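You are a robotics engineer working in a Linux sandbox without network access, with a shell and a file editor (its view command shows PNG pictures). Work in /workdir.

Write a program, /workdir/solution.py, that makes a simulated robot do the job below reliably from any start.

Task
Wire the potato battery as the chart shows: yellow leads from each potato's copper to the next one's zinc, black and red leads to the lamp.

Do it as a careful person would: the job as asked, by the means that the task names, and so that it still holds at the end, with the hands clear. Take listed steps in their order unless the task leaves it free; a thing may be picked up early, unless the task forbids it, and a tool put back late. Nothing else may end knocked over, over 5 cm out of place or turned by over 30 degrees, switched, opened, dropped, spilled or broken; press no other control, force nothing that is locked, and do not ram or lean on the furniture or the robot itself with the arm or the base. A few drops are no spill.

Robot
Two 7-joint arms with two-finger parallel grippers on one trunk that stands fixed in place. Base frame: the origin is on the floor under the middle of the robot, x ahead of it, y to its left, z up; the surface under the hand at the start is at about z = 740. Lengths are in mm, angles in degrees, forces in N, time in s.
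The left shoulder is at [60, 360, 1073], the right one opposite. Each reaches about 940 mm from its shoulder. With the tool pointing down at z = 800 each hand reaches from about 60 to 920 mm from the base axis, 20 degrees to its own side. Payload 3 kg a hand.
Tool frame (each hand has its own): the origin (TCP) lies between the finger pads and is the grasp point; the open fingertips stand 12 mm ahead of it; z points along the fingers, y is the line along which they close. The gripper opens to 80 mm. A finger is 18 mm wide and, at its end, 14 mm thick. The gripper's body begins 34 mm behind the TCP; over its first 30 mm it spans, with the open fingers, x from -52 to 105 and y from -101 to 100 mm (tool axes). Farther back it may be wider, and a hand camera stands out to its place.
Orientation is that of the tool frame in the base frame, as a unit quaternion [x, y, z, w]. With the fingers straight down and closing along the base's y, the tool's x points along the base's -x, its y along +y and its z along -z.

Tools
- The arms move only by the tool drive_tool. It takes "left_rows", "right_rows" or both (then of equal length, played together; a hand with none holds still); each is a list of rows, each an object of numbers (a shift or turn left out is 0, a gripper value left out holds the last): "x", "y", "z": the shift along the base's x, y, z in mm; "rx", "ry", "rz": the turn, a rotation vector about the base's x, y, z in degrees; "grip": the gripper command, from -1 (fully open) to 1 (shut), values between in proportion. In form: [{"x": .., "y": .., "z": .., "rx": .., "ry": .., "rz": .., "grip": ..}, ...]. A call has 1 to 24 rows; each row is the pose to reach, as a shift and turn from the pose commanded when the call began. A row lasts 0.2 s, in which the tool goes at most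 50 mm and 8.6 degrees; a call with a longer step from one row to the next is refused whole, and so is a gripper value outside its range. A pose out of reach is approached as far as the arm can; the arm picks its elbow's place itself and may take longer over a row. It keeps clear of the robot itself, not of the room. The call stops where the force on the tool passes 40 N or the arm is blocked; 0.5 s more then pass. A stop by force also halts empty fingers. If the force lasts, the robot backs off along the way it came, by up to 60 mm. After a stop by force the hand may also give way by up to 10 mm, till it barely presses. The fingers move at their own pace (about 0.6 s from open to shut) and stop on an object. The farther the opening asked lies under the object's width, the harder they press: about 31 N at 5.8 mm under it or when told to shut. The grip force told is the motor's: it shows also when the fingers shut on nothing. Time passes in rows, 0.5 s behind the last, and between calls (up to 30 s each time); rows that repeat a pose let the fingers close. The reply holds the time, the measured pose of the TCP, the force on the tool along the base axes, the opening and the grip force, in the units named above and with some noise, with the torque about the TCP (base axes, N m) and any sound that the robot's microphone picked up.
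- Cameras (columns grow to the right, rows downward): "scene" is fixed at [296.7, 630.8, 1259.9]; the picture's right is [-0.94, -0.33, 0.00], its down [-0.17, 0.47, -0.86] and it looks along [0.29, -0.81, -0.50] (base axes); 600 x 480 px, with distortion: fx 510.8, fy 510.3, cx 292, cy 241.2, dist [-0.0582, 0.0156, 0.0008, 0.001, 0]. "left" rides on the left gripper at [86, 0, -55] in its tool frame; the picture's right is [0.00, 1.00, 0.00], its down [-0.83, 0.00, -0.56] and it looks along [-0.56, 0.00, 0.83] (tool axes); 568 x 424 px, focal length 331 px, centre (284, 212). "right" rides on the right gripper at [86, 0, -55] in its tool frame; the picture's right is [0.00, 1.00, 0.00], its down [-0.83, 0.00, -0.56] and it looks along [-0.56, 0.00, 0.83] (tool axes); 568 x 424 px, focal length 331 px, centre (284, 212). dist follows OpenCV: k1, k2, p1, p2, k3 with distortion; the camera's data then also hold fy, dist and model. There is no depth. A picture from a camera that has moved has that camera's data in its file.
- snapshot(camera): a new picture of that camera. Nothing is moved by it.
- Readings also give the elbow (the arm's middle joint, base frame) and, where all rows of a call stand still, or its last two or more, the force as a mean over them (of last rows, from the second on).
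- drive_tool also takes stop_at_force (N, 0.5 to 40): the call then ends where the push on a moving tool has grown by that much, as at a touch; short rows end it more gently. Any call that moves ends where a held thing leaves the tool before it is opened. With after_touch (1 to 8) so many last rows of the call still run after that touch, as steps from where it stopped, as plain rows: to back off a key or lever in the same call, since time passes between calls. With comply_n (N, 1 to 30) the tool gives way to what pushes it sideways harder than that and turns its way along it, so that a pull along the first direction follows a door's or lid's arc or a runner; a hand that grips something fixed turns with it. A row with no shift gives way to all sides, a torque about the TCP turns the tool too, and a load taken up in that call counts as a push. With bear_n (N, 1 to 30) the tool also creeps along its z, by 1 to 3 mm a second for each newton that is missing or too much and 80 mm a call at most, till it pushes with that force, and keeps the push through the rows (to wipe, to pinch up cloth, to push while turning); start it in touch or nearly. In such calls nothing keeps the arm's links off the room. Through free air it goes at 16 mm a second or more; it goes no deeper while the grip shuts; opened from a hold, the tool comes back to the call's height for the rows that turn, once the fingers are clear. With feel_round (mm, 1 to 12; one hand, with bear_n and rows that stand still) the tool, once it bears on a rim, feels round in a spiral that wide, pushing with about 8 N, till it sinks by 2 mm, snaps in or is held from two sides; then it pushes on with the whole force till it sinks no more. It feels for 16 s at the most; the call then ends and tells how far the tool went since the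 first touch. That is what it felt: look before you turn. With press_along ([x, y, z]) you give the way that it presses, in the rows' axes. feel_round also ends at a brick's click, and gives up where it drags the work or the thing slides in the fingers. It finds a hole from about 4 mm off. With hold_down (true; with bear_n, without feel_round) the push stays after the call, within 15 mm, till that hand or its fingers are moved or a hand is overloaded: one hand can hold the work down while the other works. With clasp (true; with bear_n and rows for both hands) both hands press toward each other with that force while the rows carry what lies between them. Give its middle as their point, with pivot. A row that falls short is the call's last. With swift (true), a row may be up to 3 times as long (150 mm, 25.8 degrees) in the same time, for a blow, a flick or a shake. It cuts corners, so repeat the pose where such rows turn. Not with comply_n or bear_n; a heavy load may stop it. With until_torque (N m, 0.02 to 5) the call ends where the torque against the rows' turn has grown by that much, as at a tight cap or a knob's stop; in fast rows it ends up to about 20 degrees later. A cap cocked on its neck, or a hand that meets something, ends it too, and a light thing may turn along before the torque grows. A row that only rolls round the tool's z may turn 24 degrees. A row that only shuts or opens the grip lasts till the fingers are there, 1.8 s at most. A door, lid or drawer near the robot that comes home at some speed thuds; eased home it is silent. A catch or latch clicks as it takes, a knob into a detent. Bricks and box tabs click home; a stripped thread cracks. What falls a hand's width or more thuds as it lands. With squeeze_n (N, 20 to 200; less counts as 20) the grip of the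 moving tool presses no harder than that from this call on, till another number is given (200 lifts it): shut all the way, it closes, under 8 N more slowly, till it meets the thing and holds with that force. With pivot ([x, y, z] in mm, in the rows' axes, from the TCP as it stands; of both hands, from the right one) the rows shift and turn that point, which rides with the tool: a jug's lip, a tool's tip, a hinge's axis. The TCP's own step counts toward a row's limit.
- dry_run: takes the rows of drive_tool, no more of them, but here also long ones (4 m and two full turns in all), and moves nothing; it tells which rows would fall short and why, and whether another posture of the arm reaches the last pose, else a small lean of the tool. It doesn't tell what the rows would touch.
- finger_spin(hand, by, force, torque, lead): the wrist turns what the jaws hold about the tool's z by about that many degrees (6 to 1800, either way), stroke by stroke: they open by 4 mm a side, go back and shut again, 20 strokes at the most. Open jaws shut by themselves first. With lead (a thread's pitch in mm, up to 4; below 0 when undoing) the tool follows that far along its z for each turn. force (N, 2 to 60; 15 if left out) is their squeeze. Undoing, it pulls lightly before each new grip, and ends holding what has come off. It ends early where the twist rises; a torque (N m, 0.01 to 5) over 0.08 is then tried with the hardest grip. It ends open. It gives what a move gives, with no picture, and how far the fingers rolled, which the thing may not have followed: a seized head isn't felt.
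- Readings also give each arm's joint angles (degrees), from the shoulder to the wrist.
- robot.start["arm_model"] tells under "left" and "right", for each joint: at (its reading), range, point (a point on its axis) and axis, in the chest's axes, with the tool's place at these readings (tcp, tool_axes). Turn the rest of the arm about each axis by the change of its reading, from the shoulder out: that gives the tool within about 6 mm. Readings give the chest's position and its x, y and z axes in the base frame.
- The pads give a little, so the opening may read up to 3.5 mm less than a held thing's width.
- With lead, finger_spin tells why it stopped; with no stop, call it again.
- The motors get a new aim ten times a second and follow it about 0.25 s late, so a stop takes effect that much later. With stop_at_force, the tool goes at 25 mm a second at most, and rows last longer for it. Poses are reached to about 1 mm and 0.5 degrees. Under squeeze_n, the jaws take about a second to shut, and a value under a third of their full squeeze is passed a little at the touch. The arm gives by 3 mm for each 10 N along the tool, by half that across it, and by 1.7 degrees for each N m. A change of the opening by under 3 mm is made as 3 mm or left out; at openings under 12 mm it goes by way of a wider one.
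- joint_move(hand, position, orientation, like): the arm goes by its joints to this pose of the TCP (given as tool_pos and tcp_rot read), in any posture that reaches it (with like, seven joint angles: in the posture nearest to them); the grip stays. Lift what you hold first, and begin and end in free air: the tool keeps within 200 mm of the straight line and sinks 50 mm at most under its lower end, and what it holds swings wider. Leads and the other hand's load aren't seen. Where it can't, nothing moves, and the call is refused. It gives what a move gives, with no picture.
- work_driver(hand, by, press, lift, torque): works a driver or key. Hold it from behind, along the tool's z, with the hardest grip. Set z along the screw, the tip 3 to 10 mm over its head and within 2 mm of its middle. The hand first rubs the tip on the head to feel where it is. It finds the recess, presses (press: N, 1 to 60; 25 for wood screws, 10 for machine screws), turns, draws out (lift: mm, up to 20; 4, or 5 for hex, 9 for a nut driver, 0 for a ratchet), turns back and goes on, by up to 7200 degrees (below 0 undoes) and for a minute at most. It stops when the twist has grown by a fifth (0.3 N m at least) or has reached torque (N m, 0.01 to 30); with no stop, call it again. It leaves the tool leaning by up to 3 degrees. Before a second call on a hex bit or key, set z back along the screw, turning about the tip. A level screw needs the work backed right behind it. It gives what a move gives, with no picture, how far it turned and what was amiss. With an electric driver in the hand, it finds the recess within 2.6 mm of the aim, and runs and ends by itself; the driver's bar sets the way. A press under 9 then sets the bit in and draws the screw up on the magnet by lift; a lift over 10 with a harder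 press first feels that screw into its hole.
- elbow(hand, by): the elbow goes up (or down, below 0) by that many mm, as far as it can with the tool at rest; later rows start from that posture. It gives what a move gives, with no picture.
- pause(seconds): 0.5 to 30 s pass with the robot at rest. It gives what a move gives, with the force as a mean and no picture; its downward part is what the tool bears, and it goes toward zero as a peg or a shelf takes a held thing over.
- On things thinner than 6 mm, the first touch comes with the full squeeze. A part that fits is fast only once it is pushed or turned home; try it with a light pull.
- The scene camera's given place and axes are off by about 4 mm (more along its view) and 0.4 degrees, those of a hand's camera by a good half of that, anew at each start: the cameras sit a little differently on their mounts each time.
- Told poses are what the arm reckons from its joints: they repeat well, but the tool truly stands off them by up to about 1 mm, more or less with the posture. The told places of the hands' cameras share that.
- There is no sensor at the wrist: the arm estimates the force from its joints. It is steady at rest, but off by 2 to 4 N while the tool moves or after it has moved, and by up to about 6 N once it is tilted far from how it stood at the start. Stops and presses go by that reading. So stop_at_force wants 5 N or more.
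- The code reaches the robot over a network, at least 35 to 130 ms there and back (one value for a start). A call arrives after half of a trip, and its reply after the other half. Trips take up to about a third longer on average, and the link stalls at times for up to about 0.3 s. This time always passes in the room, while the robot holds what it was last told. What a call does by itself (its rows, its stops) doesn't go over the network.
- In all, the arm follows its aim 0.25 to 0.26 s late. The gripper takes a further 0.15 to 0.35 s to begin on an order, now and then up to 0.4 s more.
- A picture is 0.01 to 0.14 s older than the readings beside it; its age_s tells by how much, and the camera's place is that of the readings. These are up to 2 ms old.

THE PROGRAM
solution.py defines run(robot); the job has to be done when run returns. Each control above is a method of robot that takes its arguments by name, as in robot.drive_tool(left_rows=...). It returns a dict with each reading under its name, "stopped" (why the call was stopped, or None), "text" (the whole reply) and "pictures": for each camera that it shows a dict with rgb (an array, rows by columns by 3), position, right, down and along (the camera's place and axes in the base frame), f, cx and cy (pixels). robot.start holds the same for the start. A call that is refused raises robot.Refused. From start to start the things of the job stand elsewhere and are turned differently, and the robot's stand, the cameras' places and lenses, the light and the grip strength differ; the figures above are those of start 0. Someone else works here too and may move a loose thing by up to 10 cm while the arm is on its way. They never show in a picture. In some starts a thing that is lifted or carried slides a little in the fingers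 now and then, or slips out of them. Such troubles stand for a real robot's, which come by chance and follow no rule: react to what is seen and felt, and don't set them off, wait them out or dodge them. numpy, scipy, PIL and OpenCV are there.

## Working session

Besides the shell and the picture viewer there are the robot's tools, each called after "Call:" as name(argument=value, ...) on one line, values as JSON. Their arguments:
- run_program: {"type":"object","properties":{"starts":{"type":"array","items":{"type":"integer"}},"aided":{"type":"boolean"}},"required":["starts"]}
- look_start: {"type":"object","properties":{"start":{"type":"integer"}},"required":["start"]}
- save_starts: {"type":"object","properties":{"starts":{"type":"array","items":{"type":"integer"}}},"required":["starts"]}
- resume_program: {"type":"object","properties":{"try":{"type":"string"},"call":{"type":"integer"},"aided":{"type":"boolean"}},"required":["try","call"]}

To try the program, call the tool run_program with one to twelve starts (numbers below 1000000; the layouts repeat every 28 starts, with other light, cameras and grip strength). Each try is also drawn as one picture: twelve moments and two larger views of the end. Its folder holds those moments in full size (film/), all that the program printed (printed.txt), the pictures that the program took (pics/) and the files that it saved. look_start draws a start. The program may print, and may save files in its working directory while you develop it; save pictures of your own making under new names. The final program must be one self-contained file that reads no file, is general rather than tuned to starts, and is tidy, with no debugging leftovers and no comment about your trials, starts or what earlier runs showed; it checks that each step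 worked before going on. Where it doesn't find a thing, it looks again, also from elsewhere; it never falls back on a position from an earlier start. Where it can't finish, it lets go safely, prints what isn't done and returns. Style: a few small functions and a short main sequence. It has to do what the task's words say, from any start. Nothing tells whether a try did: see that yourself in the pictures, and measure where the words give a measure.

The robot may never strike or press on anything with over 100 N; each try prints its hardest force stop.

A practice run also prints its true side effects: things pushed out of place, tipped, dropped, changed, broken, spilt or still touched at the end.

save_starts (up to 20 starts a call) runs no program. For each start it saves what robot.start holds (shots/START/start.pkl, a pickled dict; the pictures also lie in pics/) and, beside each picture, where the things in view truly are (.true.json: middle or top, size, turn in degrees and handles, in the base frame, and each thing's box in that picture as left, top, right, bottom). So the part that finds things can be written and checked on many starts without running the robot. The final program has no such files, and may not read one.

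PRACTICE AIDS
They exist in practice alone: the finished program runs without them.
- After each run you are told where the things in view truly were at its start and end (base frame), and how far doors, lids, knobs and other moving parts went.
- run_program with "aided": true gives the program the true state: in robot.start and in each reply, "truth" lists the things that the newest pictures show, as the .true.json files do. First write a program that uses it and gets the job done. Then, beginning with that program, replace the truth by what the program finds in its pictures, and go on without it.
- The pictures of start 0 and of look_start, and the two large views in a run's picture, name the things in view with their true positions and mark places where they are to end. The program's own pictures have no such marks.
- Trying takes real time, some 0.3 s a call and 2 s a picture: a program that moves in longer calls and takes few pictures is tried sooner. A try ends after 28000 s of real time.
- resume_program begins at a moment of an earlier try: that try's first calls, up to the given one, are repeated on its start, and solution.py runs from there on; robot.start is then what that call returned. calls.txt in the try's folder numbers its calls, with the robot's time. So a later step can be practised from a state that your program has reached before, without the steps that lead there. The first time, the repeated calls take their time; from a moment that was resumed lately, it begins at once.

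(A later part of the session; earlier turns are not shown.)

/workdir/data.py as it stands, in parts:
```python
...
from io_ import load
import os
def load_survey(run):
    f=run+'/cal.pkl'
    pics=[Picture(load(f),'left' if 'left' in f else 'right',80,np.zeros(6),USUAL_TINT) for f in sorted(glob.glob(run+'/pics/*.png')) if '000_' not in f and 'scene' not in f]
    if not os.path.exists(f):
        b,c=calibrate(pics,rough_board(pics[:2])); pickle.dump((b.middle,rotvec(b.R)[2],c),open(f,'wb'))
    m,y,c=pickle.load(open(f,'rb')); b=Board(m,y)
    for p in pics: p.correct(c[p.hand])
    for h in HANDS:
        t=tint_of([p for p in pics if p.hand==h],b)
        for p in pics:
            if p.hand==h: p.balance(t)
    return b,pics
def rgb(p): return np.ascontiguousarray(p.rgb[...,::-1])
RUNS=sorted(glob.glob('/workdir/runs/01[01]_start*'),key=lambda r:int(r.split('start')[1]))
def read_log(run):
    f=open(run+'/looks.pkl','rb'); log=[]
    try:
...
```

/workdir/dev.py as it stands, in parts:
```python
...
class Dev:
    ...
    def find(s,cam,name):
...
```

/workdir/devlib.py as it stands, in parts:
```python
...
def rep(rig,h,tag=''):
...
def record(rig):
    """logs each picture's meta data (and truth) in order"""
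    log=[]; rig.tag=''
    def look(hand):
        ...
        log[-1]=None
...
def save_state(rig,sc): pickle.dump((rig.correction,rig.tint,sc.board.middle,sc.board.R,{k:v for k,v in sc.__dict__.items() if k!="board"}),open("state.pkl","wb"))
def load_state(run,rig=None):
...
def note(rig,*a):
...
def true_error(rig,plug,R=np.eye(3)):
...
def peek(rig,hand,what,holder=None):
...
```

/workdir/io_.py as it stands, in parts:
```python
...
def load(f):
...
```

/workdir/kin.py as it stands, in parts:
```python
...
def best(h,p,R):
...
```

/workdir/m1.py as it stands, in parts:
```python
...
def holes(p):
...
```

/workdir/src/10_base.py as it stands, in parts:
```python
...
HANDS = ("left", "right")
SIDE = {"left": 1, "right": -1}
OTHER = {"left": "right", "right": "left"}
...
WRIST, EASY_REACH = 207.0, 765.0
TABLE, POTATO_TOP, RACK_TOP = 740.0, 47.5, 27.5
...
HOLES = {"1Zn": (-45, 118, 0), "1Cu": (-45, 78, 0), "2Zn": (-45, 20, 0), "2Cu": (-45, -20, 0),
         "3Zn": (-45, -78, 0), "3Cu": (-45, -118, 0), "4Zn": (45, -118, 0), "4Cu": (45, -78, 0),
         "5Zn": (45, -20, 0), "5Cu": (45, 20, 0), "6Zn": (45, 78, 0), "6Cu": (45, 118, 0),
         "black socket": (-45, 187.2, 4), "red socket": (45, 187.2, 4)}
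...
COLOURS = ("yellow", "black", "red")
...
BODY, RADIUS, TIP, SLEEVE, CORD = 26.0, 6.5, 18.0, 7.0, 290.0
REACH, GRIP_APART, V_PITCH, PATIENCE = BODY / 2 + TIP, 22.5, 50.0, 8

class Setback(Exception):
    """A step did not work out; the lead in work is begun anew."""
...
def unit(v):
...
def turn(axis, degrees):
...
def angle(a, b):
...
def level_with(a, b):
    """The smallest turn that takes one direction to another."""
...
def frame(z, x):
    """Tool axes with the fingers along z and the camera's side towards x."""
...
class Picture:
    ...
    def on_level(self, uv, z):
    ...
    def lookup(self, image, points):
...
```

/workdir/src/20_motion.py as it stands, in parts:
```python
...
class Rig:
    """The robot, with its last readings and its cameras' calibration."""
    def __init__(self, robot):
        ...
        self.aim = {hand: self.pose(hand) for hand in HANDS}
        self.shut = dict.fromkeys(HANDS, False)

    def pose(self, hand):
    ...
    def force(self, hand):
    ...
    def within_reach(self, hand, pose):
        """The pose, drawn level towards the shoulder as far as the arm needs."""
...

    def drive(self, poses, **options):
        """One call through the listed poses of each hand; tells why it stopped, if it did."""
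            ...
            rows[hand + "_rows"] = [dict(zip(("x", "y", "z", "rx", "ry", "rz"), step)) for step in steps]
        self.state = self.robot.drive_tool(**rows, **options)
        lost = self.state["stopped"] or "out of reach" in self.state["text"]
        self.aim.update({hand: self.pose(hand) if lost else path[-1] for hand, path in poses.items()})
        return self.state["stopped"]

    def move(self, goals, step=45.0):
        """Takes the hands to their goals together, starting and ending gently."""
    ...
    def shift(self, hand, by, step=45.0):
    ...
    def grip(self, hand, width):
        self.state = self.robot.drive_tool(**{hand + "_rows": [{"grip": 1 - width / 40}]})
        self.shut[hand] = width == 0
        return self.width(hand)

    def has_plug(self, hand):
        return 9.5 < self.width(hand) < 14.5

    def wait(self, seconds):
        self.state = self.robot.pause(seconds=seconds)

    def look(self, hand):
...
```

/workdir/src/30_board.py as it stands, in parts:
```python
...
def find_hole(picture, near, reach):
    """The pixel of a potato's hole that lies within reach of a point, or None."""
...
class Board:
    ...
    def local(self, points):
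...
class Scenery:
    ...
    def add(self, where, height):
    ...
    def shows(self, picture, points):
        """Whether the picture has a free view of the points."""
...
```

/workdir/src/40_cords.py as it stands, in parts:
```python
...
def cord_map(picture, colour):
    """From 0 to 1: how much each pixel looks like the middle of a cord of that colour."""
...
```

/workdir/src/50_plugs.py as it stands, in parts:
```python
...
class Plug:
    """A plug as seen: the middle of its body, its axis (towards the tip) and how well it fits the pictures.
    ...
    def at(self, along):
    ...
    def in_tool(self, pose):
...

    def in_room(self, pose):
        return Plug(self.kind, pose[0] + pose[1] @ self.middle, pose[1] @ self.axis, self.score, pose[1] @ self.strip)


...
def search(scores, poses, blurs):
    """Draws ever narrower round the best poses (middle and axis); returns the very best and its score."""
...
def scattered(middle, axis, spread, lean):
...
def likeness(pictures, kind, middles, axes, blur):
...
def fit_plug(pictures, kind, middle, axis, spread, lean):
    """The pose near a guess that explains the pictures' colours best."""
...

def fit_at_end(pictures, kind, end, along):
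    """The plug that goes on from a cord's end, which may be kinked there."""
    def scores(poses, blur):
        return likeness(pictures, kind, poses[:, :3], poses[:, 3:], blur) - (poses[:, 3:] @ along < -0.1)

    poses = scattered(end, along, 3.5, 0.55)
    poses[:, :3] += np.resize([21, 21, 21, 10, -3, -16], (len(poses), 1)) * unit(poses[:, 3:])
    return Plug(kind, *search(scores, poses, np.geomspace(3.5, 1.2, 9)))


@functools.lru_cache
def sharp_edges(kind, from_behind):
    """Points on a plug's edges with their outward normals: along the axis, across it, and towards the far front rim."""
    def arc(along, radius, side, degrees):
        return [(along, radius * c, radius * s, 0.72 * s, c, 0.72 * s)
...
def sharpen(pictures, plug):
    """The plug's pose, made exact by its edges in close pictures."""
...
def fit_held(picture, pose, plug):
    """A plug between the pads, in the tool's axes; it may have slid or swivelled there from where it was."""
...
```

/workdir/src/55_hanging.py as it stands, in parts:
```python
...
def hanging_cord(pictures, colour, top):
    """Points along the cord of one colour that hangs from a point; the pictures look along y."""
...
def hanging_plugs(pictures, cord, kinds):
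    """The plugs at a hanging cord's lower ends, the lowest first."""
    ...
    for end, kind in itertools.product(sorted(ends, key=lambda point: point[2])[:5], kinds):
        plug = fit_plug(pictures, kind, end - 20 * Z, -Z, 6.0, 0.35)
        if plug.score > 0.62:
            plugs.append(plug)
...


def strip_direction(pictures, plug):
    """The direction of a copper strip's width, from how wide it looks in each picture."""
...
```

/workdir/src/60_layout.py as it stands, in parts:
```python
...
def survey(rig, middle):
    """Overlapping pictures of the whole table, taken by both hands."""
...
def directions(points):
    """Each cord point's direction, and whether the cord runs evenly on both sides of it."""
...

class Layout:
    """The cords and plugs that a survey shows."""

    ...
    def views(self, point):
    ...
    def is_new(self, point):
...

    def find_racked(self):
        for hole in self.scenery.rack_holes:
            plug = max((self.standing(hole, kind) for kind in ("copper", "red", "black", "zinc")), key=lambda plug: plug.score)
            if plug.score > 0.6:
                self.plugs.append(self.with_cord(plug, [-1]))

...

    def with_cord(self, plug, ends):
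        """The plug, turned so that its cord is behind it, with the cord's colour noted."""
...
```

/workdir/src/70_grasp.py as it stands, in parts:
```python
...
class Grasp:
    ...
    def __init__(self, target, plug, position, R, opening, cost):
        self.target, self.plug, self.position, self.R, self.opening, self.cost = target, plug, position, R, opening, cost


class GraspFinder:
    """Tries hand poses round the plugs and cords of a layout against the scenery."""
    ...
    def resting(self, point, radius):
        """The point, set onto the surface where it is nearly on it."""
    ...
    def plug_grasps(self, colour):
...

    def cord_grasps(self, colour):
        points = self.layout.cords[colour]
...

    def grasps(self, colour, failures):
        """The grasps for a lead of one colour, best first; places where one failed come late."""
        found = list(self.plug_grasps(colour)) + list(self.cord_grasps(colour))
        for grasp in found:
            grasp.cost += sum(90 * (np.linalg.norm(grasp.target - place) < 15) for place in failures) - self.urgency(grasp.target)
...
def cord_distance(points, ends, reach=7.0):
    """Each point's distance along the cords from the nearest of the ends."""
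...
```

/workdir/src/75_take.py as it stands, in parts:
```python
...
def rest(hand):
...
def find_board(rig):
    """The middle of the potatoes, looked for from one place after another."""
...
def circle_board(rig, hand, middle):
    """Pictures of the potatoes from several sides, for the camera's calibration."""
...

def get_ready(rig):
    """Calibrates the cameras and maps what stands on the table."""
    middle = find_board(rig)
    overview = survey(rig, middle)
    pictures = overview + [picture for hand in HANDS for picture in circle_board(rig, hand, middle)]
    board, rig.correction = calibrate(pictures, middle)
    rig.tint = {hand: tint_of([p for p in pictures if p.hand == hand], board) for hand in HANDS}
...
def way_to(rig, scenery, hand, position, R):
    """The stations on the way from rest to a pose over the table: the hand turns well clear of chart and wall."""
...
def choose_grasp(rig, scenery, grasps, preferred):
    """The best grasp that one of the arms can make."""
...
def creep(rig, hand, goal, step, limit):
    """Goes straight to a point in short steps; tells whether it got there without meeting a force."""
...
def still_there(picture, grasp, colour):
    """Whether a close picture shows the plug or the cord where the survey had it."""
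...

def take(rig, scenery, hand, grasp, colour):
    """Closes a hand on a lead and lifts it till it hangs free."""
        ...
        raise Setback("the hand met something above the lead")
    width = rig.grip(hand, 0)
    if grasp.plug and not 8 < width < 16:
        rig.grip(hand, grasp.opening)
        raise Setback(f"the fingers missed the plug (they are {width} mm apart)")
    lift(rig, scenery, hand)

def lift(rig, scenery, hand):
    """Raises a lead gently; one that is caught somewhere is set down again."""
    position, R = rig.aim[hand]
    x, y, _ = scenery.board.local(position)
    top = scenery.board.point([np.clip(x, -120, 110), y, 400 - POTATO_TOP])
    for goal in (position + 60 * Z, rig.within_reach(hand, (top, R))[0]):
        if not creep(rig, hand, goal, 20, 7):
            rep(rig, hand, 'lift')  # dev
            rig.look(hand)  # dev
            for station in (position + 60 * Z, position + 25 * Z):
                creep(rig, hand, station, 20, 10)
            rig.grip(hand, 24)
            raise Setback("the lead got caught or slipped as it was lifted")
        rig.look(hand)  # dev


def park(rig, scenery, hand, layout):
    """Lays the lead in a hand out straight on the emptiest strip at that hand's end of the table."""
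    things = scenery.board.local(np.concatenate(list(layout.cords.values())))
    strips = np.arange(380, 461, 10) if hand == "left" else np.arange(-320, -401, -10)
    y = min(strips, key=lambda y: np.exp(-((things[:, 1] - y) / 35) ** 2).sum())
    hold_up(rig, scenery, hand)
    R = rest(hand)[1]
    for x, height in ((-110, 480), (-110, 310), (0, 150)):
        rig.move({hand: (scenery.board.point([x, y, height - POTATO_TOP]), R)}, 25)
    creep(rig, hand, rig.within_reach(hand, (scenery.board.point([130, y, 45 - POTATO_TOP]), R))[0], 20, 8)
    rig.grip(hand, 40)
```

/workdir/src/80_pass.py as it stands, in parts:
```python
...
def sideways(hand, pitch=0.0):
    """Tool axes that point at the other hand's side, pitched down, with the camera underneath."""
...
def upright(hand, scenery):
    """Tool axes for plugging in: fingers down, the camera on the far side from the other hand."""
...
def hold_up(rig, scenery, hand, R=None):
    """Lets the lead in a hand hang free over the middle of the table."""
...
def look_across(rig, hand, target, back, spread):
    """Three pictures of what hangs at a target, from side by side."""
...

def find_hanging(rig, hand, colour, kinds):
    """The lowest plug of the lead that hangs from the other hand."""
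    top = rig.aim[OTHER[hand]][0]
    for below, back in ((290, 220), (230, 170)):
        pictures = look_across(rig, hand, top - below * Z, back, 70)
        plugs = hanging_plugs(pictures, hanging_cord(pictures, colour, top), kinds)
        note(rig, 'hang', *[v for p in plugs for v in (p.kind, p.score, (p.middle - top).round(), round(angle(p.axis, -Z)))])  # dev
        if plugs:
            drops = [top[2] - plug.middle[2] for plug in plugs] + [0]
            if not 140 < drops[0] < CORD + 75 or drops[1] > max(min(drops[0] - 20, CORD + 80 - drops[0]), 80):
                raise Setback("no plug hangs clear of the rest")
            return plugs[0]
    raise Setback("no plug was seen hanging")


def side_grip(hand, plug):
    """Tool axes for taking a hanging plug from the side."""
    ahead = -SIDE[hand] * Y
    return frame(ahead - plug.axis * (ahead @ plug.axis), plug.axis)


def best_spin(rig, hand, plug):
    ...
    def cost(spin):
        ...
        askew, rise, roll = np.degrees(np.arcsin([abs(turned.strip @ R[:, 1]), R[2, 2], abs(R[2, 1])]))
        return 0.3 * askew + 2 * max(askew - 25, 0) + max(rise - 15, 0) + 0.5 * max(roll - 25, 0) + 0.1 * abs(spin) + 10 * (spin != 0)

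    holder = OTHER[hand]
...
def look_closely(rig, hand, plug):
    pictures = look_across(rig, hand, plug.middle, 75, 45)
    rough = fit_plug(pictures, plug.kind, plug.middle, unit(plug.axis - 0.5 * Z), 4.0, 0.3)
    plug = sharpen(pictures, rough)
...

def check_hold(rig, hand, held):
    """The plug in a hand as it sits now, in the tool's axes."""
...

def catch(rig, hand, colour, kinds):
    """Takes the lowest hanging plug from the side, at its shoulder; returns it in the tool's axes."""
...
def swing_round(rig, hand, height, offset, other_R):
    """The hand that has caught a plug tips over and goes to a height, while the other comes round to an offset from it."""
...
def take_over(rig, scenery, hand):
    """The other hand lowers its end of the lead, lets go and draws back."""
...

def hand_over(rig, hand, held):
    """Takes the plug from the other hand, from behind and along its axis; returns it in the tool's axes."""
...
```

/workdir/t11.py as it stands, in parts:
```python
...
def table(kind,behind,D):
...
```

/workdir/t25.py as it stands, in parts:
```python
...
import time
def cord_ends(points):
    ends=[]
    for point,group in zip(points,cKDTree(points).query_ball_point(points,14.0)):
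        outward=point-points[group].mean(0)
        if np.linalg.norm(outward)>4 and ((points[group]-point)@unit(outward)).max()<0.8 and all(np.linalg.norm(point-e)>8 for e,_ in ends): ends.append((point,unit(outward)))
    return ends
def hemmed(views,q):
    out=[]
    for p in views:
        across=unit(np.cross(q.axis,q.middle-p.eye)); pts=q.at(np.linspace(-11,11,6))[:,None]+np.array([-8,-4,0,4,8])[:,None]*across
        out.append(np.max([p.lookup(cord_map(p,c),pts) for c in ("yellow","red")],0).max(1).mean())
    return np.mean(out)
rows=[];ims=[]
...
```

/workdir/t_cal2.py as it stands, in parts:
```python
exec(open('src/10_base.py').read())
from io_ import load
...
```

View /workdir/view/a.png

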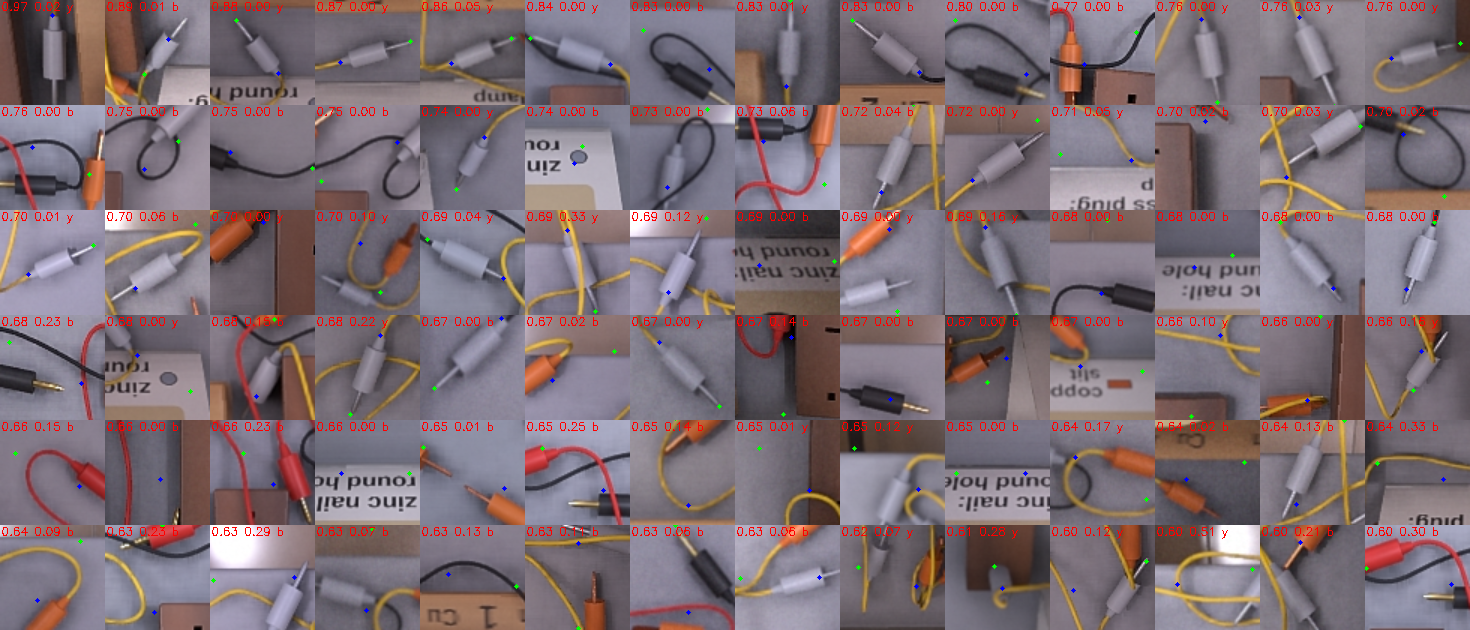

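```bash
cd /workdir && cp -r src src_021 && python - <<'EOF'
def sub(f,a,b,n=1):
    s=open(f).read(); assert s.count(a)>=1,(f,a); open(f,'w').write(s.replace(a,b) if n==0 else s.replace(a,b,n))
def between(f,a,b,new):
    s=open(f).read(); i=s.index(a); j=s.index(b,i) if b else len(s); open(f,'w').write(s[:i]+new+s[j:])

sub('src/10_base.py','V_PITCH, PATIENCE = BODY / 2 + TIP, 22.5, 50.0, 8','V_PITCH, PATIENCE = BODY / 2 + TIP, 22.5, 50.0, 24')

f='src/20_motion.py'
sub(f,'''        self.shut = dict.fromkeys(HANDS, False)
''','''        self.shut, self.snaps = dict.fromkeys(HANDS, False), 0
''')
sub(f,'''    def drive(self, poses, **options):''','''    def hear(self, reply):
        """Keeps a reply. After a stop, the next rows count from where the hands stand."""
        self.state = reply
        self.snaps += "snap" in reply["text"]
        log_reply(self)  # dev
        if reply["stopped"] or "out of reach" in reply["text"]:
            self.aim = {hand: self.pose(hand) for hand in HANDS}
        return reply["stopped"]

    def drive(self, poses, **options):''')
sub(f,'''        self.state = self.robot.drive_tool(**rows, **options)
        lost = self.state["stopped"] or "out of reach" in self.state["text"]
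        self.aim.update({hand: self.pose(hand) if lost else path[-1] for hand, path in poses.items()})
        return self.state["stopped"]
''','''        reply = self.robot.drive_tool(**rows, **options)
        self.aim.update({hand: path[-1] for hand, path in poses.items()})
        return self.hear(reply)
''')
sub(f,'''        self.state = self.robot.drive_tool(**{hand + "_rows": [{"grip": 1 - width / 40}]})
        self.shut[hand] = width == 0
        return self.width(hand)
''','''        self.shut[hand] = width == 0
        if self.hear(self.robot.drive_tool(**{hand + "_rows": [{"grip": 1 - width / 40}]})):
            raise Setback("the fingers met something")
        return self.width(hand)
''')
sub(f,'self.state = self.robot.pause(seconds=seconds)','self.hear(self.robot.pause(seconds=seconds))')

f='src/50_plugs.py'
between(f,'def fit_at_end','@functools.lru_cache\ndef sharp_edges','''def fit_at_end(pictures, kind, end, along):
    """The plug at a cord's end, where the cord may be kinked."""
    def scores(poses, blur):
        return likeness(pictures, kind, poses[:, :3], poses[:, 3:], blur) - (poses[:, 3:] @ along < -0.1)

    fits = []
    for lean, offsets in ((0.3, [21]), (0.7, [21]), (0.35, [8, -5, -17])):
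        poses = scattered(end, along, 4.0, lean)
        poses[:, :3] += np.resize(offsets, (len(poses), 1)) * unit(poses[:, 3:])
        fits.append(search(scores, poses, np.geomspace(3.5, 1.2, 9)))
    return Plug(kind, *max(fits, key=lambda fit: fit[2]))


''')
sub(f,'''    def in_room(self, pose):''','''    def clamped(self):
        """The plug, given in a tool's axes, as the closed pads align it."""
        return Plug(self.kind, self.middle * [1, 0, 1], unit(self.axis * [1, 0, 1]), self.score, self.strip)

    def in_room(self, pose):''')

f='src/55_hanging.py'
sub(f,'plug = fit_plug(pictures, kind, end - 20 * Z, -Z, 6.0, 0.35)','plug = fit_at_end(pictures, kind, end, -Z)')
sub(f,'''        if plug.score > 0.62:''','''        if plug.score > 0.6:''')

f='src/60_layout.py'
sub(f,'''class Layout:''','''def cord_ends(points):
    """The places where traced cords end, each with its outward direction."""
    ends = []
    for point, group in zip(points, cKDTree(points).query_ball_point(points, 14.0)):
        outward = point - points[group].mean(0)
        last = np.linalg.norm(outward) > 4 and ((points[group] - point) @ unit(outward)).max() < 0.8
        if last and all(np.linalg.norm(point - end) > 8 for end, _ in ends):
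            ends.append((point, unit(outward)))
    return ends


class Layout:''')
sub(f,'''    def find_racked(self):''','''    def is_empty(self, hole, kind):
        """Whether the pictures show the bare hole, or nothing like a plug in it."""
        sightings = sum(find_hole(p, hole, 2.5) is not None for p in self.pictures if self.scenery.shows(p, hole + 2 * Z))
        return sightings > 3 or self.standing(hole, kind).score < 0.4

    def find_racked(self):''')
sub(f,'''    def with_cord(self, plug, ends):''','''    def find_zinc(self, colour, near):
        """Grey plugs look much like the table, so they are sought only at the cords' ends near a place."""
        fits = [fit_at_end(self.views(end), "zinc", end, outward) for end, outward in cord_ends(self.cords[colour])
                if np.linalg.norm(end - near) < 200 and self.is_new(end + 21 * outward)]
        for plug in sorted(fits, key=lambda plug: -plug.score):
            if plug.score > 0.65 and abs(plug.axis[2]) < 0.8 and self.is_new(plug.middle):
                round_it = plug.at(np.linspace(-11, 11, 6))[:, None] + np.outer((-8, -4, 4, 8), unit(np.cross(plug.axis, Z)))
                plug.score -= 0.5 * np.mean([p.lookup(cord_map(p, "yellow"), round_it).max(1) for p in self.views(plug.middle)])
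                if plug.score > 0.62:
                    self.plugs.append(self.with_cord(plug, (-1, 1)))

    def with_cord(self, plug, ends):''')

f='src/70_grasp.py'
sub(f,'''    def cord_grasps(self, colour):''','''    def free_end_grasps(self, plug):
        """Grasps on or next to one plug; best are those at its shoulder with its tip towards the camera."""
        for along in (10, 7, 0):
            for grasp in self.poses(self.resting(plug.at(along), RADIUS), plug.axis, plug):
                grasp.ready = along > 0 and grasp.R[:, 0] @ plug.axis > 0.8
                grasp.cost += 10 - along + 150 * (not grasp.ready)
                yield grasp
        points = self.layout.cords[plug.colour]
        along, even = directions(points)
        for i in np.flatnonzero(even & (cord_distance(points, [plug.at(-24)], 4.5) < 60))[::3]:
            for grasp in self.poses(self.resting(points[i], 1.5), along[i], None):
                grasp.cost += 220
                yield grasp

    def cord_grasps(self, colour):''')
sub(f,'''self.target, self.plug, self.position, self.R, self.opening, self.cost = target, plug, position, R, opening, cost
''','''self.target, self.plug, self.position, self.R, self.opening, self.cost = target, plug, position, R, opening, cost
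        self.ready = False
''')
sub(f,'''    def grasps(self, colour, failures):
        """The grasps for a lead of one colour, best first; places where one failed come late."""
        found = list(self.plug_grasps(colour)) + list(self.cord_grasps(colour))
''','''    def ranked(self, found, failures):
        """The grasps, best first; places where one failed come late."""
''')

f='src/75_take.py'
between(f,'def take(rig','def lift(rig','''def close_on(rig, scenery, hand, grasp, colour):
    """Brings a hand down on a lead and closes it."""
    rig.grip(hand, grasp.opening)
    for station in way_to(rig, scenery, hand, grasp.position, grasp.R)[:-1]:
        rig.move({hand: station})
    if not still_there(rig.look(hand), grasp, colour):
        raise Setback("the lead is no longer where it was seen")
    if creep(rig, hand, grasp.position + 8 * Z, 20, 8):
        creep(rig, hand, grasp.position - (0 if grasp.plug else 0.7) * Z, 1.0, 18)
    if rig.state["stopped"]:
        rep(rig, hand, 'down %s' % (rig.pose(hand)[0] - grasp.position))  # dev
        raise Setback("the hand met something above the lead")
    try:
        width = rig.grip(hand, 0)
        note(rig, 'closed', width, rig.force(hand))  # dev
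        if not (8 < width < 16 if grasp.plug else width < 5):
            raise Setback(f"the fingers missed their aim (they are {width} mm apart)")
    except Setback:
        rig.grip(hand, grasp.opening)
        raise


''')
between(f,'def lift(rig',None,'''def lift(rig, scenery, hand):
    """Raises a lead gently; one that is caught somewhere is set down again."""
    position, R = rig.aim[hand]
    x, y, _ = scenery.board.local(position)
    top = scenery.board.point([np.clip(x, -120, 110), y, 400 - POTATO_TOP])
    for goal in (position + 60 * Z, rig.within_reach(hand, (top, R))[0]):
        if not creep(rig, hand, goal, 20, 7):
            rep(rig, hand, 'lift')  # dev
            rig.look(hand)  # dev
            for station in (position + 60 * Z, position + 25 * Z):
                creep(rig, hand, station, 20, 10)
            release(rig, hand)
            raise Setback("the lead got caught or slipped as it was lifted")
        rig.look(hand)  # dev


def release(rig, hand):
    """Lets go and draws back; the fingers open wide, so that no cord stays hanging on them."""
    rig.grip(hand, 24)
    rig.shift(hand, 22 * Z, 15)
    rig.grip(hand, 80)
    rig.shift(hand, 50 * Z, 20)


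def park(rig, scenery, hand, cords):
    """Lays the lead in a hand out straight on the emptiest strip at that hand's end of the table."""
    things = scenery.board.local(np.r_[cords, np.repeat(scenery.rack_holes, 8, 0)])
    strips = np.arange(380, 441, 10) if hand == "left" else np.arange(-325, -386, -10)
    y = min(strips, key=lambda y: np.exp(-((things[:, 1] - y) / 35) ** 2).sum())
    hold_up(rig, scenery, hand)
    R = rest(hand)[1]
    for x, height in ((-100, 480), (-100, 310), (10, 150)):
        rig.move({hand: (scenery.board.point([x, y, height - POTATO_TOP]), R)}, 25)
    creep(rig, hand, rig.within_reach(hand, (scenery.board.point([130, y, 48 - POTATO_TOP]), R))[0], 20, 8)
    release(rig, hand)


def lay_in_front(rig, scenery, hand, anchor):
    """Sets down the free end of a lead that is plugged in at the anchor, on the table in front of the board."""
    position, R = rig.aim[hand]
    y = np.clip(scenery.board.local(anchor)[1] + 30 * SIDE[hand], -150, 210)
    over, spot = scenery.board.point([(-120, y, 120), (-150, y, 48 - POTATO_TOP)])
    rig.move({hand: (np.r_[position[:2], max(position[2], over[2])], R)}, 25)
    rig.move({hand: (over, rest(hand)[1])}, 25)
    creep(rig, hand, spot, 20, 8)
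    release(rig, hand)
    return spot
''')

f='src/80_pass.py'
between(f,'def find_hanging','def side_grip','''def find_hanging(rig, hand, colour, kinds):
    """The lowest plug of the lead that hangs from the other hand."""
    top = rig.aim[OTHER[hand]][0]
    for below, back in ((290, 220), (230, 170), (290, 150)):
        pictures = look_across(rig, hand, top - below * Z, back, 70)
        cords = {shade: hanging_cord(pictures, shade, top) for shade in COLOURS}
        plugs = hanging_plugs(pictures, cords.pop(colour), kinds)
        note(rig, 'hang', *[v for p in plugs for v in (p.kind, p.score, (p.middle - top).round(), round(angle(p.axis, -Z)))], [len(c) for c in cords.values()])  # dev
        if any(len(cord) > 40 for cord in cords.values()):
            raise Setback("another lead hangs on this one")
        if plugs:
            lowest = top[2] - plugs[0].middle[2]
            second = max([top[2] - plug.middle[2] for plug in plugs[1:] if plug.score > 0.78], default=0)
            if not 140 < lowest < CORD + 75 or second > max(min(lowest - 20, CORD + 80 - lowest), 80):
                raise Setback("no plug hangs clear of the rest")
            return plugs[0]
    raise Setback("no plug was seen hanging")


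''')
sub(f,'''        return 0.3 * askew + 2 * max(askew - 25, 0) + max(rise - 15, 0) + 0.5 * max(roll - 25, 0) + 0.1 * abs(spin) + 10 * (spin != 0)
''','''        awkward = max(askew - 25, 0) + max(rise - 15, 0) + max(-rise - 30, 0) + 0.5 * max(roll - 25, 0)
        return 0.3 * askew + awkward + 0.1 * abs(spin) + 10 * (spin != 0)
''')
sub(f,'''unit(plug.axis - 0.5 * Z), 4.0, 0.3)''','''unit(plug.axis - 0.2 * Z), 4.0, 0.3)''')
between(f,'def check_hold','def catch','')
between(f,'def hand_over',None,'''def grip_behind(rig, giver, held):
    """The pose in which the other hand takes the giver's plug by its rear half."""
    plug, (cosine, _, sine) = held.in_room(rig.pose(giver)), held.axis
    along = -12 - (held.middle[0] + 10.5 + 9 * abs(sine)) / cosine
    if abs(along) > 18 or cosine < 0.75:
        raise Setback("the plug has slid too far in the fingers")
    return plug.at(along), frame(plug.axis, -rig.pose(giver)[1][:, 2])


def look_from_behind(rig, hand, held):
    """Brings a hand up to the plug that the other holds; returns the plug as it sits there now."""
    giver, pictures = OTHER[hand], []
    goal, R = grip_behind(rig, giver, held)
    rig.move({hand: (goal - 150 * R[:, 2], R)})
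    rig.grip(hand, 36)
    for aside in (-40, 40, 0):
        rig.move({hand: (goal - 60 * R[:, 2] + aside * R[:, 1], R)})
        pictures.append(rig.look(hand))
    if not rig.has_plug(giver):
        raise Setback("the plug slipped from the fingers")
    plug = held.in_room(rig.pose(giver))
    rough = max((fit_plug(pictures, plug.kind, plug.middle, plug.axis, *wide) for wide in ((2.0, 0.1), (5.0, 0.3))), key=lambda fit: fit.score)
    seen = sharpen(pictures, rough).in_tool(rig.pose(giver))
    seen.axis = seen.clamped().axis
    note(rig, 'behind', rough.score, seen.score, seen.middle, seen.axis[2], true_error(rig, seen.in_room(rig.pose(giver)), rig.pose(giver)[1]))  # dev
    return seen if rough.score > 0.5 else held


def measure_strip(rig, hand, held):
    """The direction of the held copper strip's width, from both hands' pictures."""
    giver, pictures = OTHER[hand], [rig.look(hand)]
    position, R = rig.aim[giver]
    for by in (0 * X, -45 * Y, 45 * Y, -45 * X):
        rig.move({giver: (position + R @ by, R)})
        pictures.append(rig.look(giver))
    return strip_direction(pictures, sharpen(pictures[1:], held.in_room(rig.pose(hand)))) @ rig.pose(hand)[1]


def hand_over(rig, hand, held):
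    """Takes the plug from the other hand, from behind and along its axis; returns it in the tool's axes."""
    giver = OTHER[hand]
    for _ in range(3):
        held = look_from_behind(rig, hand, held)
        plug, (goal, R) = held.in_room(rig.pose(giver)), grip_behind(rig, giver, held)
        rig.move({hand: (goal - 48 * R[:, 2], R)})
        rig.move({hand: (goal, R)}, 10)
        rig.grip(hand, 0)
        if rig.has_plug(hand):
            taken = held.in_room(rig.pose(giver)).in_tool(rig.pose(hand)).clamped()
            rig.grip(giver, 36)
            rig.shift(giver, 20 * R[:, 2] - 70 * rig.aim[giver][1][:, 2], 20)
            if taken.kind == "copper":
                taken.strip = measure_strip(rig, hand, taken)
            rig.shift(giver, 190 * SIDE[giver] * Y)
            note(rig, 'taken', rig.width(hand), taken.middle, taken.axis[0], taken.strip)  # dev
            return taken
        note(rig, 'regrip', rig.width(hand))  # dev
        rig.look(hand)  # dev
        rig.grip(hand, 36)
        rig.move({hand: (goal - 150 * R[:, 2], R)}, 20)
    raise Setback("the plug could not be handed over")
''')
sub(f,"plug, (goal, R) = held.in_room(rig.pose(giver)), grip_behind(rig, giver, held)","goal, R = grip_behind(rig, giver, held)")
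sub(f,'''        rig.grip(hand, 0)
        if rig.has_plug(hand):
            peek(rig, hand, 'caught')  # dev
''','''        rig.grip(hand, 0)
        if rig.has_plug(hand):
            rig.look(hand)  # dev
''')
EOF
cat > src/85_insert.py <<'EOF'


# ---------------------------------------------------------------- plugging in

TRIES = [(0, 0, 0), (0, 0, 0), (1.3, 0, 14), (-1.3, 0, -14), (0, 1.2, 0), (0, -1.2, 0), (2.6, 0, -28), (-2.6, 0, 28),
         (0, 0, 0), (0, 0, 48), (0, 0, -48), (0, 0, 0)]


def plumb(hand, scenery, held):
    """Tool axes that set the held plug upright, with its strip along the slits."""
    R = upright(hand, scenery)
    R = level_with(R @ held.axis, -Z) @ R
    across, along, _ = R @ held.strip @ scenery.board.R
    return turn(Z, np.degrees(np.arctan(across / (along + 1e-9)))) @ R


def steer(rig, hand, position, R):
    """Goes to a pose and takes out what the joints' friction leaves of the error."""
    rig.move({hand: (position, R)}, 8)
    for _ in range(3):
        error = position - rig.pose(hand)[0]
        if np.linalg.norm(error * [1, 1, 0.5]) > 0.45:
            rig.shift(hand, error)
    rig.aim[hand] = position, R


def hover(rig, hand, scenery, held, hole):
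    """Holds the tip just over a hole; returns the plug as it sits in the fingers now."""
    for _ in range(3):
        R = plumb(hand, scenery, held)
        rig.move({hand: (hole + 14 * Z - R @ held.at(REACH), R)}, 15)
        before, held = held, fit_held(rig.look(hand), rig.pose(hand), held)
        note(rig, 'hold', hand, rig.width(hand), held.score, held.middle, held.axis[0], true_error(rig, held.in_room(rig.pose(hand)), rig.pose(hand)[1]))  # dev
        if not rig.has_plug(hand) or abs(held.axis[0]) > 0.45:
            raise Setback("the plug slipped in the fingers")
        if angle(before.axis, held.axis) < 3 and np.linalg.norm(before.middle - held.middle) < 3:
            break
    return held


def sight(rig, hand, scenery, hole):
    """The hole's place as the hovering hand's camera sees it, once two findings agree."""
    find, (position, R), findings = find_hole if scenery.board.local(hole)[1] < 150 else find_socket, rig.aim[hand], [hole]
    for aside, rise in ((0, 0), (10, 6), (-10, 6), (0, 20)):
        if rise:
            rig.move({hand: (position + aside * R[:, 1] + rise * Z, R)})
        picture = rig.look(hand)
        pixel = find(picture, hole, 3.5)
        note(rig, 'sight', None if pixel is None else (picture.on_level(pixel, hole[2]) - hole) @ R)  # dev
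        if pixel is not None:
            findings.append(picture.on_level(pixel, hole[2]))
            if any(np.linalg.norm(findings[-1] - other) < 1.5 for other in findings[:-1]):
                return findings[-1]
    return hole


def sweep_clear(rig, hand, touch, R, bearing):
    """Draws the tip across the hole just above the surface, to push aside a cord that lies there."""
    aside = turn(Z, bearing) @ X
    rig.move({hand: (touch + 8 * aside + 12 * Z, R)}, 8)
    steer(rig, hand, touch + 8 * aside + 1.2 * Z, R)
    rig.move({hand: (touch - 7 * aside + 1.2 * Z, R)}, 3)


def enters(rig, hand, touch, R):
    """Presses the tip lightly down from just above where it touches; tells whether it sinks in."""
    steer(rig, hand, touch + 1.8 * Z, R)
    free, sunk = rig.force(hand), 0
    for depths in ((2, 4, 6), (8,), (10,), (12,), (14,), (16,)):
        rig.drive({hand: [(touch - depth * Z, R) for depth in depths + depths[-1:]]})
        sunk, push = touch[2] - rig.pose(hand)[0][2], (rig.force(hand) - free)[2]
        note(rig, 'probe', depths[-1], sunk, rig.force(hand) - free)  # dev
        if sunk >= 7 or push > (17 if sunk > 2.5 else 7):
            break
    return sunk >= 7


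def find_way_in(rig, hand, scenery, held, hole):
    """Gets the tip into the hole, with small changes of place and roll from one try to the next."""
    for count, (ahead, aside, spin) in enumerate(TRIES):
        held = hover(rig, hand, scenery, held, hole)
        seen = sight(rig, hand, scenery, hole)
        R = turn(Z, spin * (held.kind == "copper")) @ plumb(hand, scenery, held)
        touch = seen + R @ ([ahead, aside, 0] - held.at(REACH))
        if count:
            sweep_clear(rig, hand, touch, R, 150 * (count - 1))
        if enters(rig, hand, touch, R):
            return seen
        note(rig, 'miss')  # dev
        rig.look(hand)  # dev
        rig.move({hand: (touch + 8 * Z, R)}, 8)
    raise Setback("the plug did not enter its hole")


def push_home(rig, hand, limit):
    """Pushes straight down, giving way sideways, till the plug is heard to snap in or the force is reached."""
    snaps = rig.snaps
    for _ in range(14):
        position, R = rig.aim[hand]
        stopped = rig.drive({hand: [(position + 0.15 * rig.force(hand) * [1, 1, 0] - 2 * Z, R)] * 2})
        if stopped or rig.snaps > snaps or rig.force(hand)[2] > limit:
            break
    note(rig, 'push', rig.snaps > snaps, rig.pose(hand)[0][2], rig.force(hand))  # dev
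    lowest = rig.pose(hand)[0]
    rig.move({hand: (lowest, R)})
    return lowest[2]


def press_sleeve(rig, hand, hole):
    """Sets the fingertips round a standing plug's sleeve and presses on its back; tells whether it is home then."""
    rig.grip(hand, 22)
    R, snaps = rig.aim[hand][1], rig.snaps
    rig.shift(hand, (hole[2] + BODY + 26 - rig.aim[hand][0][2]) * Z, 10)
    rig.move({hand: (hole + (BODY + 26) * Z, level_with(R[:, 2], -Z) @ R)}, 10)
    rig.grip(hand, 8)
    return push_home(rig, hand, 34) < hole[2] + BODY + 13.2 or rig.snaps > snaps


def carry_to(rig, scenery, hand, hole, partner=None):
    """Brings the held plug to just above a hole; the partner hand keeps its offset."""
    R = upright(hand, scenery)
    for rise, step in ((130, 35), (20, 20)):
        goals = {hand: (hole + (GRIP_APART + TIP + rise) * Z, R)}
        if partner:
            goals[partner] = beside(rig, partner, goals[hand][0])
        rig.move(goals, step)


def beside(rig, helper, position):
    """Where the helper holds a lead's second plug while the first is plugged in."""
    return rig.within_reach(helper, (position + 150 * SIDE[helper] * Y + 130 * Z, sideways(helper, V_PITCH)))
EOF
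cat > src/95_main.py <<'EOF'


# ---------------------------------------------------------------- the job

class Job:
    """The wiring, with what is known of its state: the holes that have a plug in them, and those where it is home."""

    def __init__(self, rig, scenery):
        self.rig, self.scenery = rig, scenery
        self.holes = {name: scenery.board.point(local) for name, local in HOLES.items()}
        self.filled, self.home, self.failures = set(), set(), []
        self.layout, self.anchor, self.free_end, self.spare_plugs = None, None, None, []

    def look_round(self):
        """Surveys the table and checks that the plugs put in so far still stand in their holes."""
        rig, self.layout = self.rig, None
        rig.tag = 'survey'  # dev
        pictures = survey(rig, self.scenery.board.middle)
        rig.move({hand: rest(hand) for hand in HANDS})
        self.layout = Layout(pictures, self.scenery)
        for kind, name in (end for _, ends in LEADS for end in ends.items() if end[1] in self.filled):
            plug = self.layout.standing(self.holes[name], kind)
            note(rig, 'stands', name, plug.score, plug.at(BODY / 2)[2] - self.holes[name][2])  # dev
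            if self.layout.is_empty(self.holes[name], kind):
                note(rig, 'GONE', name)  # dev
                self.filled.discard(name)
                self.home.discard(name)
            elif plug.score > 0.6 and plug.at(BODY / 2)[2] > self.holes[name][2] + 3.5:
                note(rig, 'PROUD', name)  # dev
                self.home.discard(name)

    def open_leads(self):
        """The leads still to be done; those that are begun come first."""
        leads = [(colour, ends) for colour, ends in LEADS if not self.home.issuperset(ends.values())]
        return sorted(leads, key=lambda lead: self.filled.isdisjoint(lead[1].values()))

    def inserters(self, names):
        """The hands that reach these holes with ease, or else the one that reaches them best."""
        def stretch(hand):
            return max(self.rig.stretch(hand, (self.holes[name] + 40 * Z, upright(hand, self.scenery))) for name in names)

        return [hand for hand in HANDS if stretch(hand) < EASY_REACH - 25] or [min(HANDS, key=stretch)]

    def take(self, finder, grasps, colour, preferred):
        """Closes a hand on the best of the grasps; returns the grasp and the hand."""
        grasp, hand = choose_grasp(self.rig, self.scenery, finder.ranked(grasps, self.failures), preferred)
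        note(self.rig, 'GRASP', colour, hand, preferred, grasp.plug and grasp.plug.kind, self.scenery.board.local(grasp.target).round(), grasp.cost)  # dev
        self.failures.append(grasp.target)
        close_on(self.rig, self.scenery, hand, grasp, colour)
        return grasp, hand

    def finder(self):
        return GraspFinder(self.layout, [self.holes[name] for name in self.filled])

    def fetch(self, colour, ends):
        """Takes a lead off the table; returns the hand that then has one of its plugs along its axis, and the plug."""
        rig, scenery, finder, inserters = self.rig, self.scenery, self.finder(), self.inserters(ends.values())
        self.spare_plugs = [plug.middle for plug in self.layout.plugs]
        _, holder = self.take(finder, [*finder.plug_grasps(colour), *finder.cord_grasps(colour)], colour, inserters)
        lift(rig, scenery, holder)
        while True:
            hold_up(rig, scenery, holder)
            holder = OTHER[holder]
            held = catch(rig, holder, colour, list(ends))
            take_over(rig, scenery, holder)
            if OTHER[holder] in inserters:
                return OTHER[holder], hand_over(rig, OTHER[holder], held)

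    def seat(self, hand, held, name, partner=None):
        """Pushes the plug that a hand holds into its hole and lets go."""
        rig, snaps = self.rig, self.rig.snaps
        carry_to(rig, self.scenery, hand, self.holes[name], partner)
        hole = find_way_in(rig, hand, self.scenery, held, self.holes[name])
        self.filled.add(name)
        self.anchor, rig.shut[hand] = hole, False
        if rig.snaps == snaps:
            push_home(rig, hand, 23)
        if rig.snaps > snaps or press_sleeve(rig, hand, hole):
            self.home.add(name)
        release(rig, hand)
        rig.look(hand)  # dev
        note(rig, 'SEATED' if name in self.home else 'UNSNAPPED', name)  # dev

    def wire(self, colour, ends):
        """Wires a loose lead: one hand catches the second plug and keeps it ready while the first goes in."""
        rig, scenery = self.rig, self.scenery
        hand, first = self.fetch(colour, ends)
        helper = OTHER[hand]
        hold_up(rig, scenery, hand, upright(hand, scenery))
        second = catch(rig, helper, colour, [kind for kind in ends if kind != first.kind])
        swing_round(rig, helper, scenery.table + 380, 150 * SIDE[hand] * Y - 130 * Z, upright(hand, scenery))
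        self.seat(hand, first, ends[first.kind], helper)
        self.free_end = rig.aim[helper][0] * [1, 1, 0] + self.anchor * Z
        rig.shift(hand, 130 * Z + 20 * SIDE[hand] * Y)
        self.seat(hand, hand_over(rig, hand, second), ends[second.kind])

    def find_free_plug(self, colour, kind):
        """The free plug of the lead that is plugged in at the anchor: near where it was last, and not one that lay there before."""
        near = self.anchor if self.free_end is None else self.free_end
        if kind == "zinc":
            self.layout.find_zinc(colour, near)

        def doubt(plug):
            spare = any(np.linalg.norm(plug.middle - middle) < 6 for middle in self.spare_plugs)
            return np.linalg.norm(plug.middle - near) + 400 * spare + 60 * (plug.colour is None) - 300 * min(plug.score, 0.85)

        plugs = [plug for plug in self.finder().loose
                 if plug.kind == kind and plug.colour in (colour, None) and np.linalg.norm(plug.middle - self.anchor) < CORD + 30]
        note(self.rig, 'free', *[v for p in plugs for v in (self.scenery.board.local(p.middle).round(), p.score, p.colour, doubt(p))])  # dev
        if not plugs or min(map(doubt, plugs)) > 60:
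            raise Setback("a lead's free plug was not seen")
        plug = min(plugs, key=doubt)
        plug.colour, self.free_end = colour, plug.middle
        return plug

    def finish(self, colour, kind, name):
        """Picks up the free plug of a lead that is plugged in at the anchor, and plugs it in."""
        rig, plug, finder = self.rig, self.find_free_plug(colour, kind), self.finder()
        helpers = [OTHER[hand] for hand in self.inserters([name])]
        grasp, helper = self.take(finder, list(finder.free_end_grasps(plug)), colour, helpers)
        for station in (grasp.position + 50 * Z, (grasp.position + self.anchor) / 2 * [1, 1, 0] + (self.anchor + 150) * Z):
            creep(rig, helper, station, 20, 7)
        if not (grasp.ready and helper in helpers):
            raise Setback("the free plug has to be laid down afresh")
        held = Plug(kind, plug.middle, plug.axis).in_tool((grasp.position, grasp.R)).clamped()
        rig.move({helper: beside(rig, helper, self.anchor + 50 * Z)}, 25)
        self.seat(OTHER[helper], hand_over(rig, OTHER[helper], held), name)

    def press_home(self, name):
        """Presses a plug home that stands proud in its hole."""
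        rig, hand, hole = self.rig, self.inserters([name])[0], self.holes[name]
        rig.grip(hand, 22)
        for station in way_to(rig, self.scenery, hand, hole + (BODY + 26) * Z, upright(hand, self.scenery)):
            rig.move({hand: station})
        if press_sleeve(rig, hand, hole):
            self.home.add(name)
        release(rig, hand)
        if name not in self.home:
            raise Setback("a plug did not go home")

    def advance(self, colour, ends):
        """Does what is left to do on one lead."""
        self.rig.tag = 'lead'  # dev
        missing = [(kind, name) for kind, name in ends.items() if name not in self.filled]
        standing = [name for name in ends.values() if name in self.filled]
        self.anchor = self.holes[standing[0]] if standing else None
        if not standing:
            self.wire(colour, ends)
        elif missing:
            self.finish(colour, *missing[0])
        else:
            self.press_home(next(name for name in standing if name not in self.home))

    def let_go(self):
        """Sets down whatever the hands hold: in front of the board if it is plugged in, else at the table's end."""
        rig, scenery = self.rig, self.scenery
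        shut = sorted((hand for hand in HANDS if rig.shut[hand]), key=lambda hand: (rig.has_plug(hand), rig.pose(hand)[0][2]))
        if not shut:
            return
        keeper, other = shut[-1], OTHER[shut[-1]]
        if len(shut) == 2:
            rise = scenery.table + 420 - rig.aim[other][0][2]
            if self.anchor is None and rise > 0:
                rig.move({hand: (rig.aim[hand][0] + rise * Z, rig.aim[hand][1]) for hand in HANDS}, 25)
            rig.grip(other, 50)
        if rig.aim[other][0][2] > scenery.table + 150:
            rig.shift(other, -60 * rig.aim[other][1][:, 2], 20)
        withdraw(rig, scenery, other)
        if self.anchor is None:
            park(rig, scenery, keeper, np.concatenate(list(self.layout.cords.values())))
        elif rig.width(keeper) > 1:
            self.free_end = lay_in_front(rig, scenery, keeper, self.anchor)

    def clear_hands(self):
        for hand in sorted(HANDS, key=lambda hand: -self.rig.pose(hand)[0][2]):
            if self.rig.shut[hand] or self.rig.pose(hand)[0][2] < self.scenery.table + 95 and self.rig.width(hand) < 11:
                self.rig.grip(hand, 24)
            withdraw(self.rig, self.scenery, hand)
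            self.rig.grip(hand, 80)


def withdraw(rig, scenery, hand):
    """Takes an empty hand up and out to its resting place."""
    try:
        position, R = rig.pose(hand)
        above = rig.within_reach(hand, (np.r_[position[:2], max(position[2], scenery.table + 300)], R))[0]
        for station in (position + min(above[2] - position[2], 70) * Z, above, np.r_[rest(hand)[0][:2], above[2]]):
            rig.move({hand: (station, R)})
        rig.move({hand: rest(hand)})
    except Setback:
        note(rig, 'WITHDRAW', hand)  # dev
        position, R = rest(hand)
        rig.hear(rig.robot.joint_move(hand=hand, position=position.tolist(), orientation=Rotation.from_matrix(R).as_quat().tolist(),
                                      like=np.degrees(rig.arms[hand].zero).tolist()))
        rig.aim[hand] = rig.pose(hand)


def attempt(rig, step, *arguments):
    """Runs a step; returns its result (True if it has none), or None if it did not work."""
    try:
        return step(*arguments) or True
    except (Setback, rig.robot.Refused) as trouble:
        print(f"{rig.state['t']:.0f} s: {trouble}")
        note(rig, 'SETBACK', trouble)  # dev
        return None


def work(job):
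    """Wires lead after lead till a survey shows all plugs in their holes."""
    rig, setbacks = job.rig, 0
    while setbacks < PATIENCE:
        looked = attempt(rig, job.look_round)
        if looked and not job.open_leads():
            return
        if not (looked and attempt(rig, job.advance, *job.open_leads()[0])):
            setbacks += 1
            rig.tag = 'undo'  # dev
            for hand in HANDS: rig.look(hand)  # dev
            attempt(rig, job.let_go)
        attempt(rig, job.clear_hands)
        save_job(job)  # dev
        if os.path.exists('/workdir/STOP'): return  # dev


def run(robot):
    rig = Rig(robot)
    record(rig)  # dev
    scenery = attempt(rig, get_ready, rig, 0) or attempt(rig, get_ready, rig, 25) or attempt(rig, get_ready, rig, -25)
    if not scenery:
        print("Not done: the board was not found, so no lead was wired")
        return
    job = Job(rig, scenery)
    save_state(rig, job.scenery)  # dev
    work(job)
    for colour, ends in job.open_leads():
        print(f"Not done: the {colour} lead between", " and ".join(ends.values()))
    note(rig, 'END', len(job.home))  # dev
EOF
python - <<'EOF'
def sub(f,a,b,n=1):
    s=open(f).read(); assert s.count(a)>=1,(f,a); open(f,'w').write(s.replace(a,b) if n==0 else s.replace(a,b,n))
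f='/workdir/src/75_take.py'
sub(f,'''def get_ready(rig):
    """Calibrates the cameras and maps what stands on the table."""
    middle = find_board(rig)
    overview = survey(rig, middle)
    pictures = overview + [picture for hand in HANDS for picture in circle_board(rig, hand, middle)]
''','''def get_ready(rig, aside):
    """Calibrates the cameras and maps what stands on the table; the views are set aside by some way."""
    middle = find_board(rig)
    overview = survey(rig, middle + aside * Y)
    pictures = overview + [picture for hand in HANDS for picture in circle_board(rig, hand, middle + aside * Y)]
''')
f='/workdir/devlib.py'
open(f,'a').write('''import os
def log_reply(rig):
    o=rig.state; t=o['text']
    if o['stopped'] or 'out of reach' in t: note(rig,'STOP',(o['stopped'] or 'reach')[:70],*[rig.force(h) for h in HANDS])
    for l in t.split('\\n'):
        if 'heard' in l and l.strip()!='heard: snap': note(rig,'SOUND',l[:50])
def save_job(job):
    with open('jobs.pkl','ab') as f: pickle.dump((job.rig.state['t'],{k:v for k,v in job.__dict__.items() if k in('filled','home','failures','anchor','free_end','spare_plugs')}),f)
def load_job(run,rig,t):
    job=Job(rig,load_state(run,rig)); f=open(run+'/jobs.pkl','rb')
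    try:
        while True:
            u,d=pickle.load(f)
            if u<=t+.5: job.__dict__.update(d)
    except EOFError: return job
''')
sub(f,"log=[]; rig.tag=''","log=[]; rig.tag='ready'; rig.truth=None")
EOF
./build.sh dev; grep -h "heard" runs/021_start6/printed.txt runs/02*/notes.txt | sort | uniq -c | head; grep -n "Refused\|class _R" devlib.py
```

```text
1887 solution.py
4:class _R:
```

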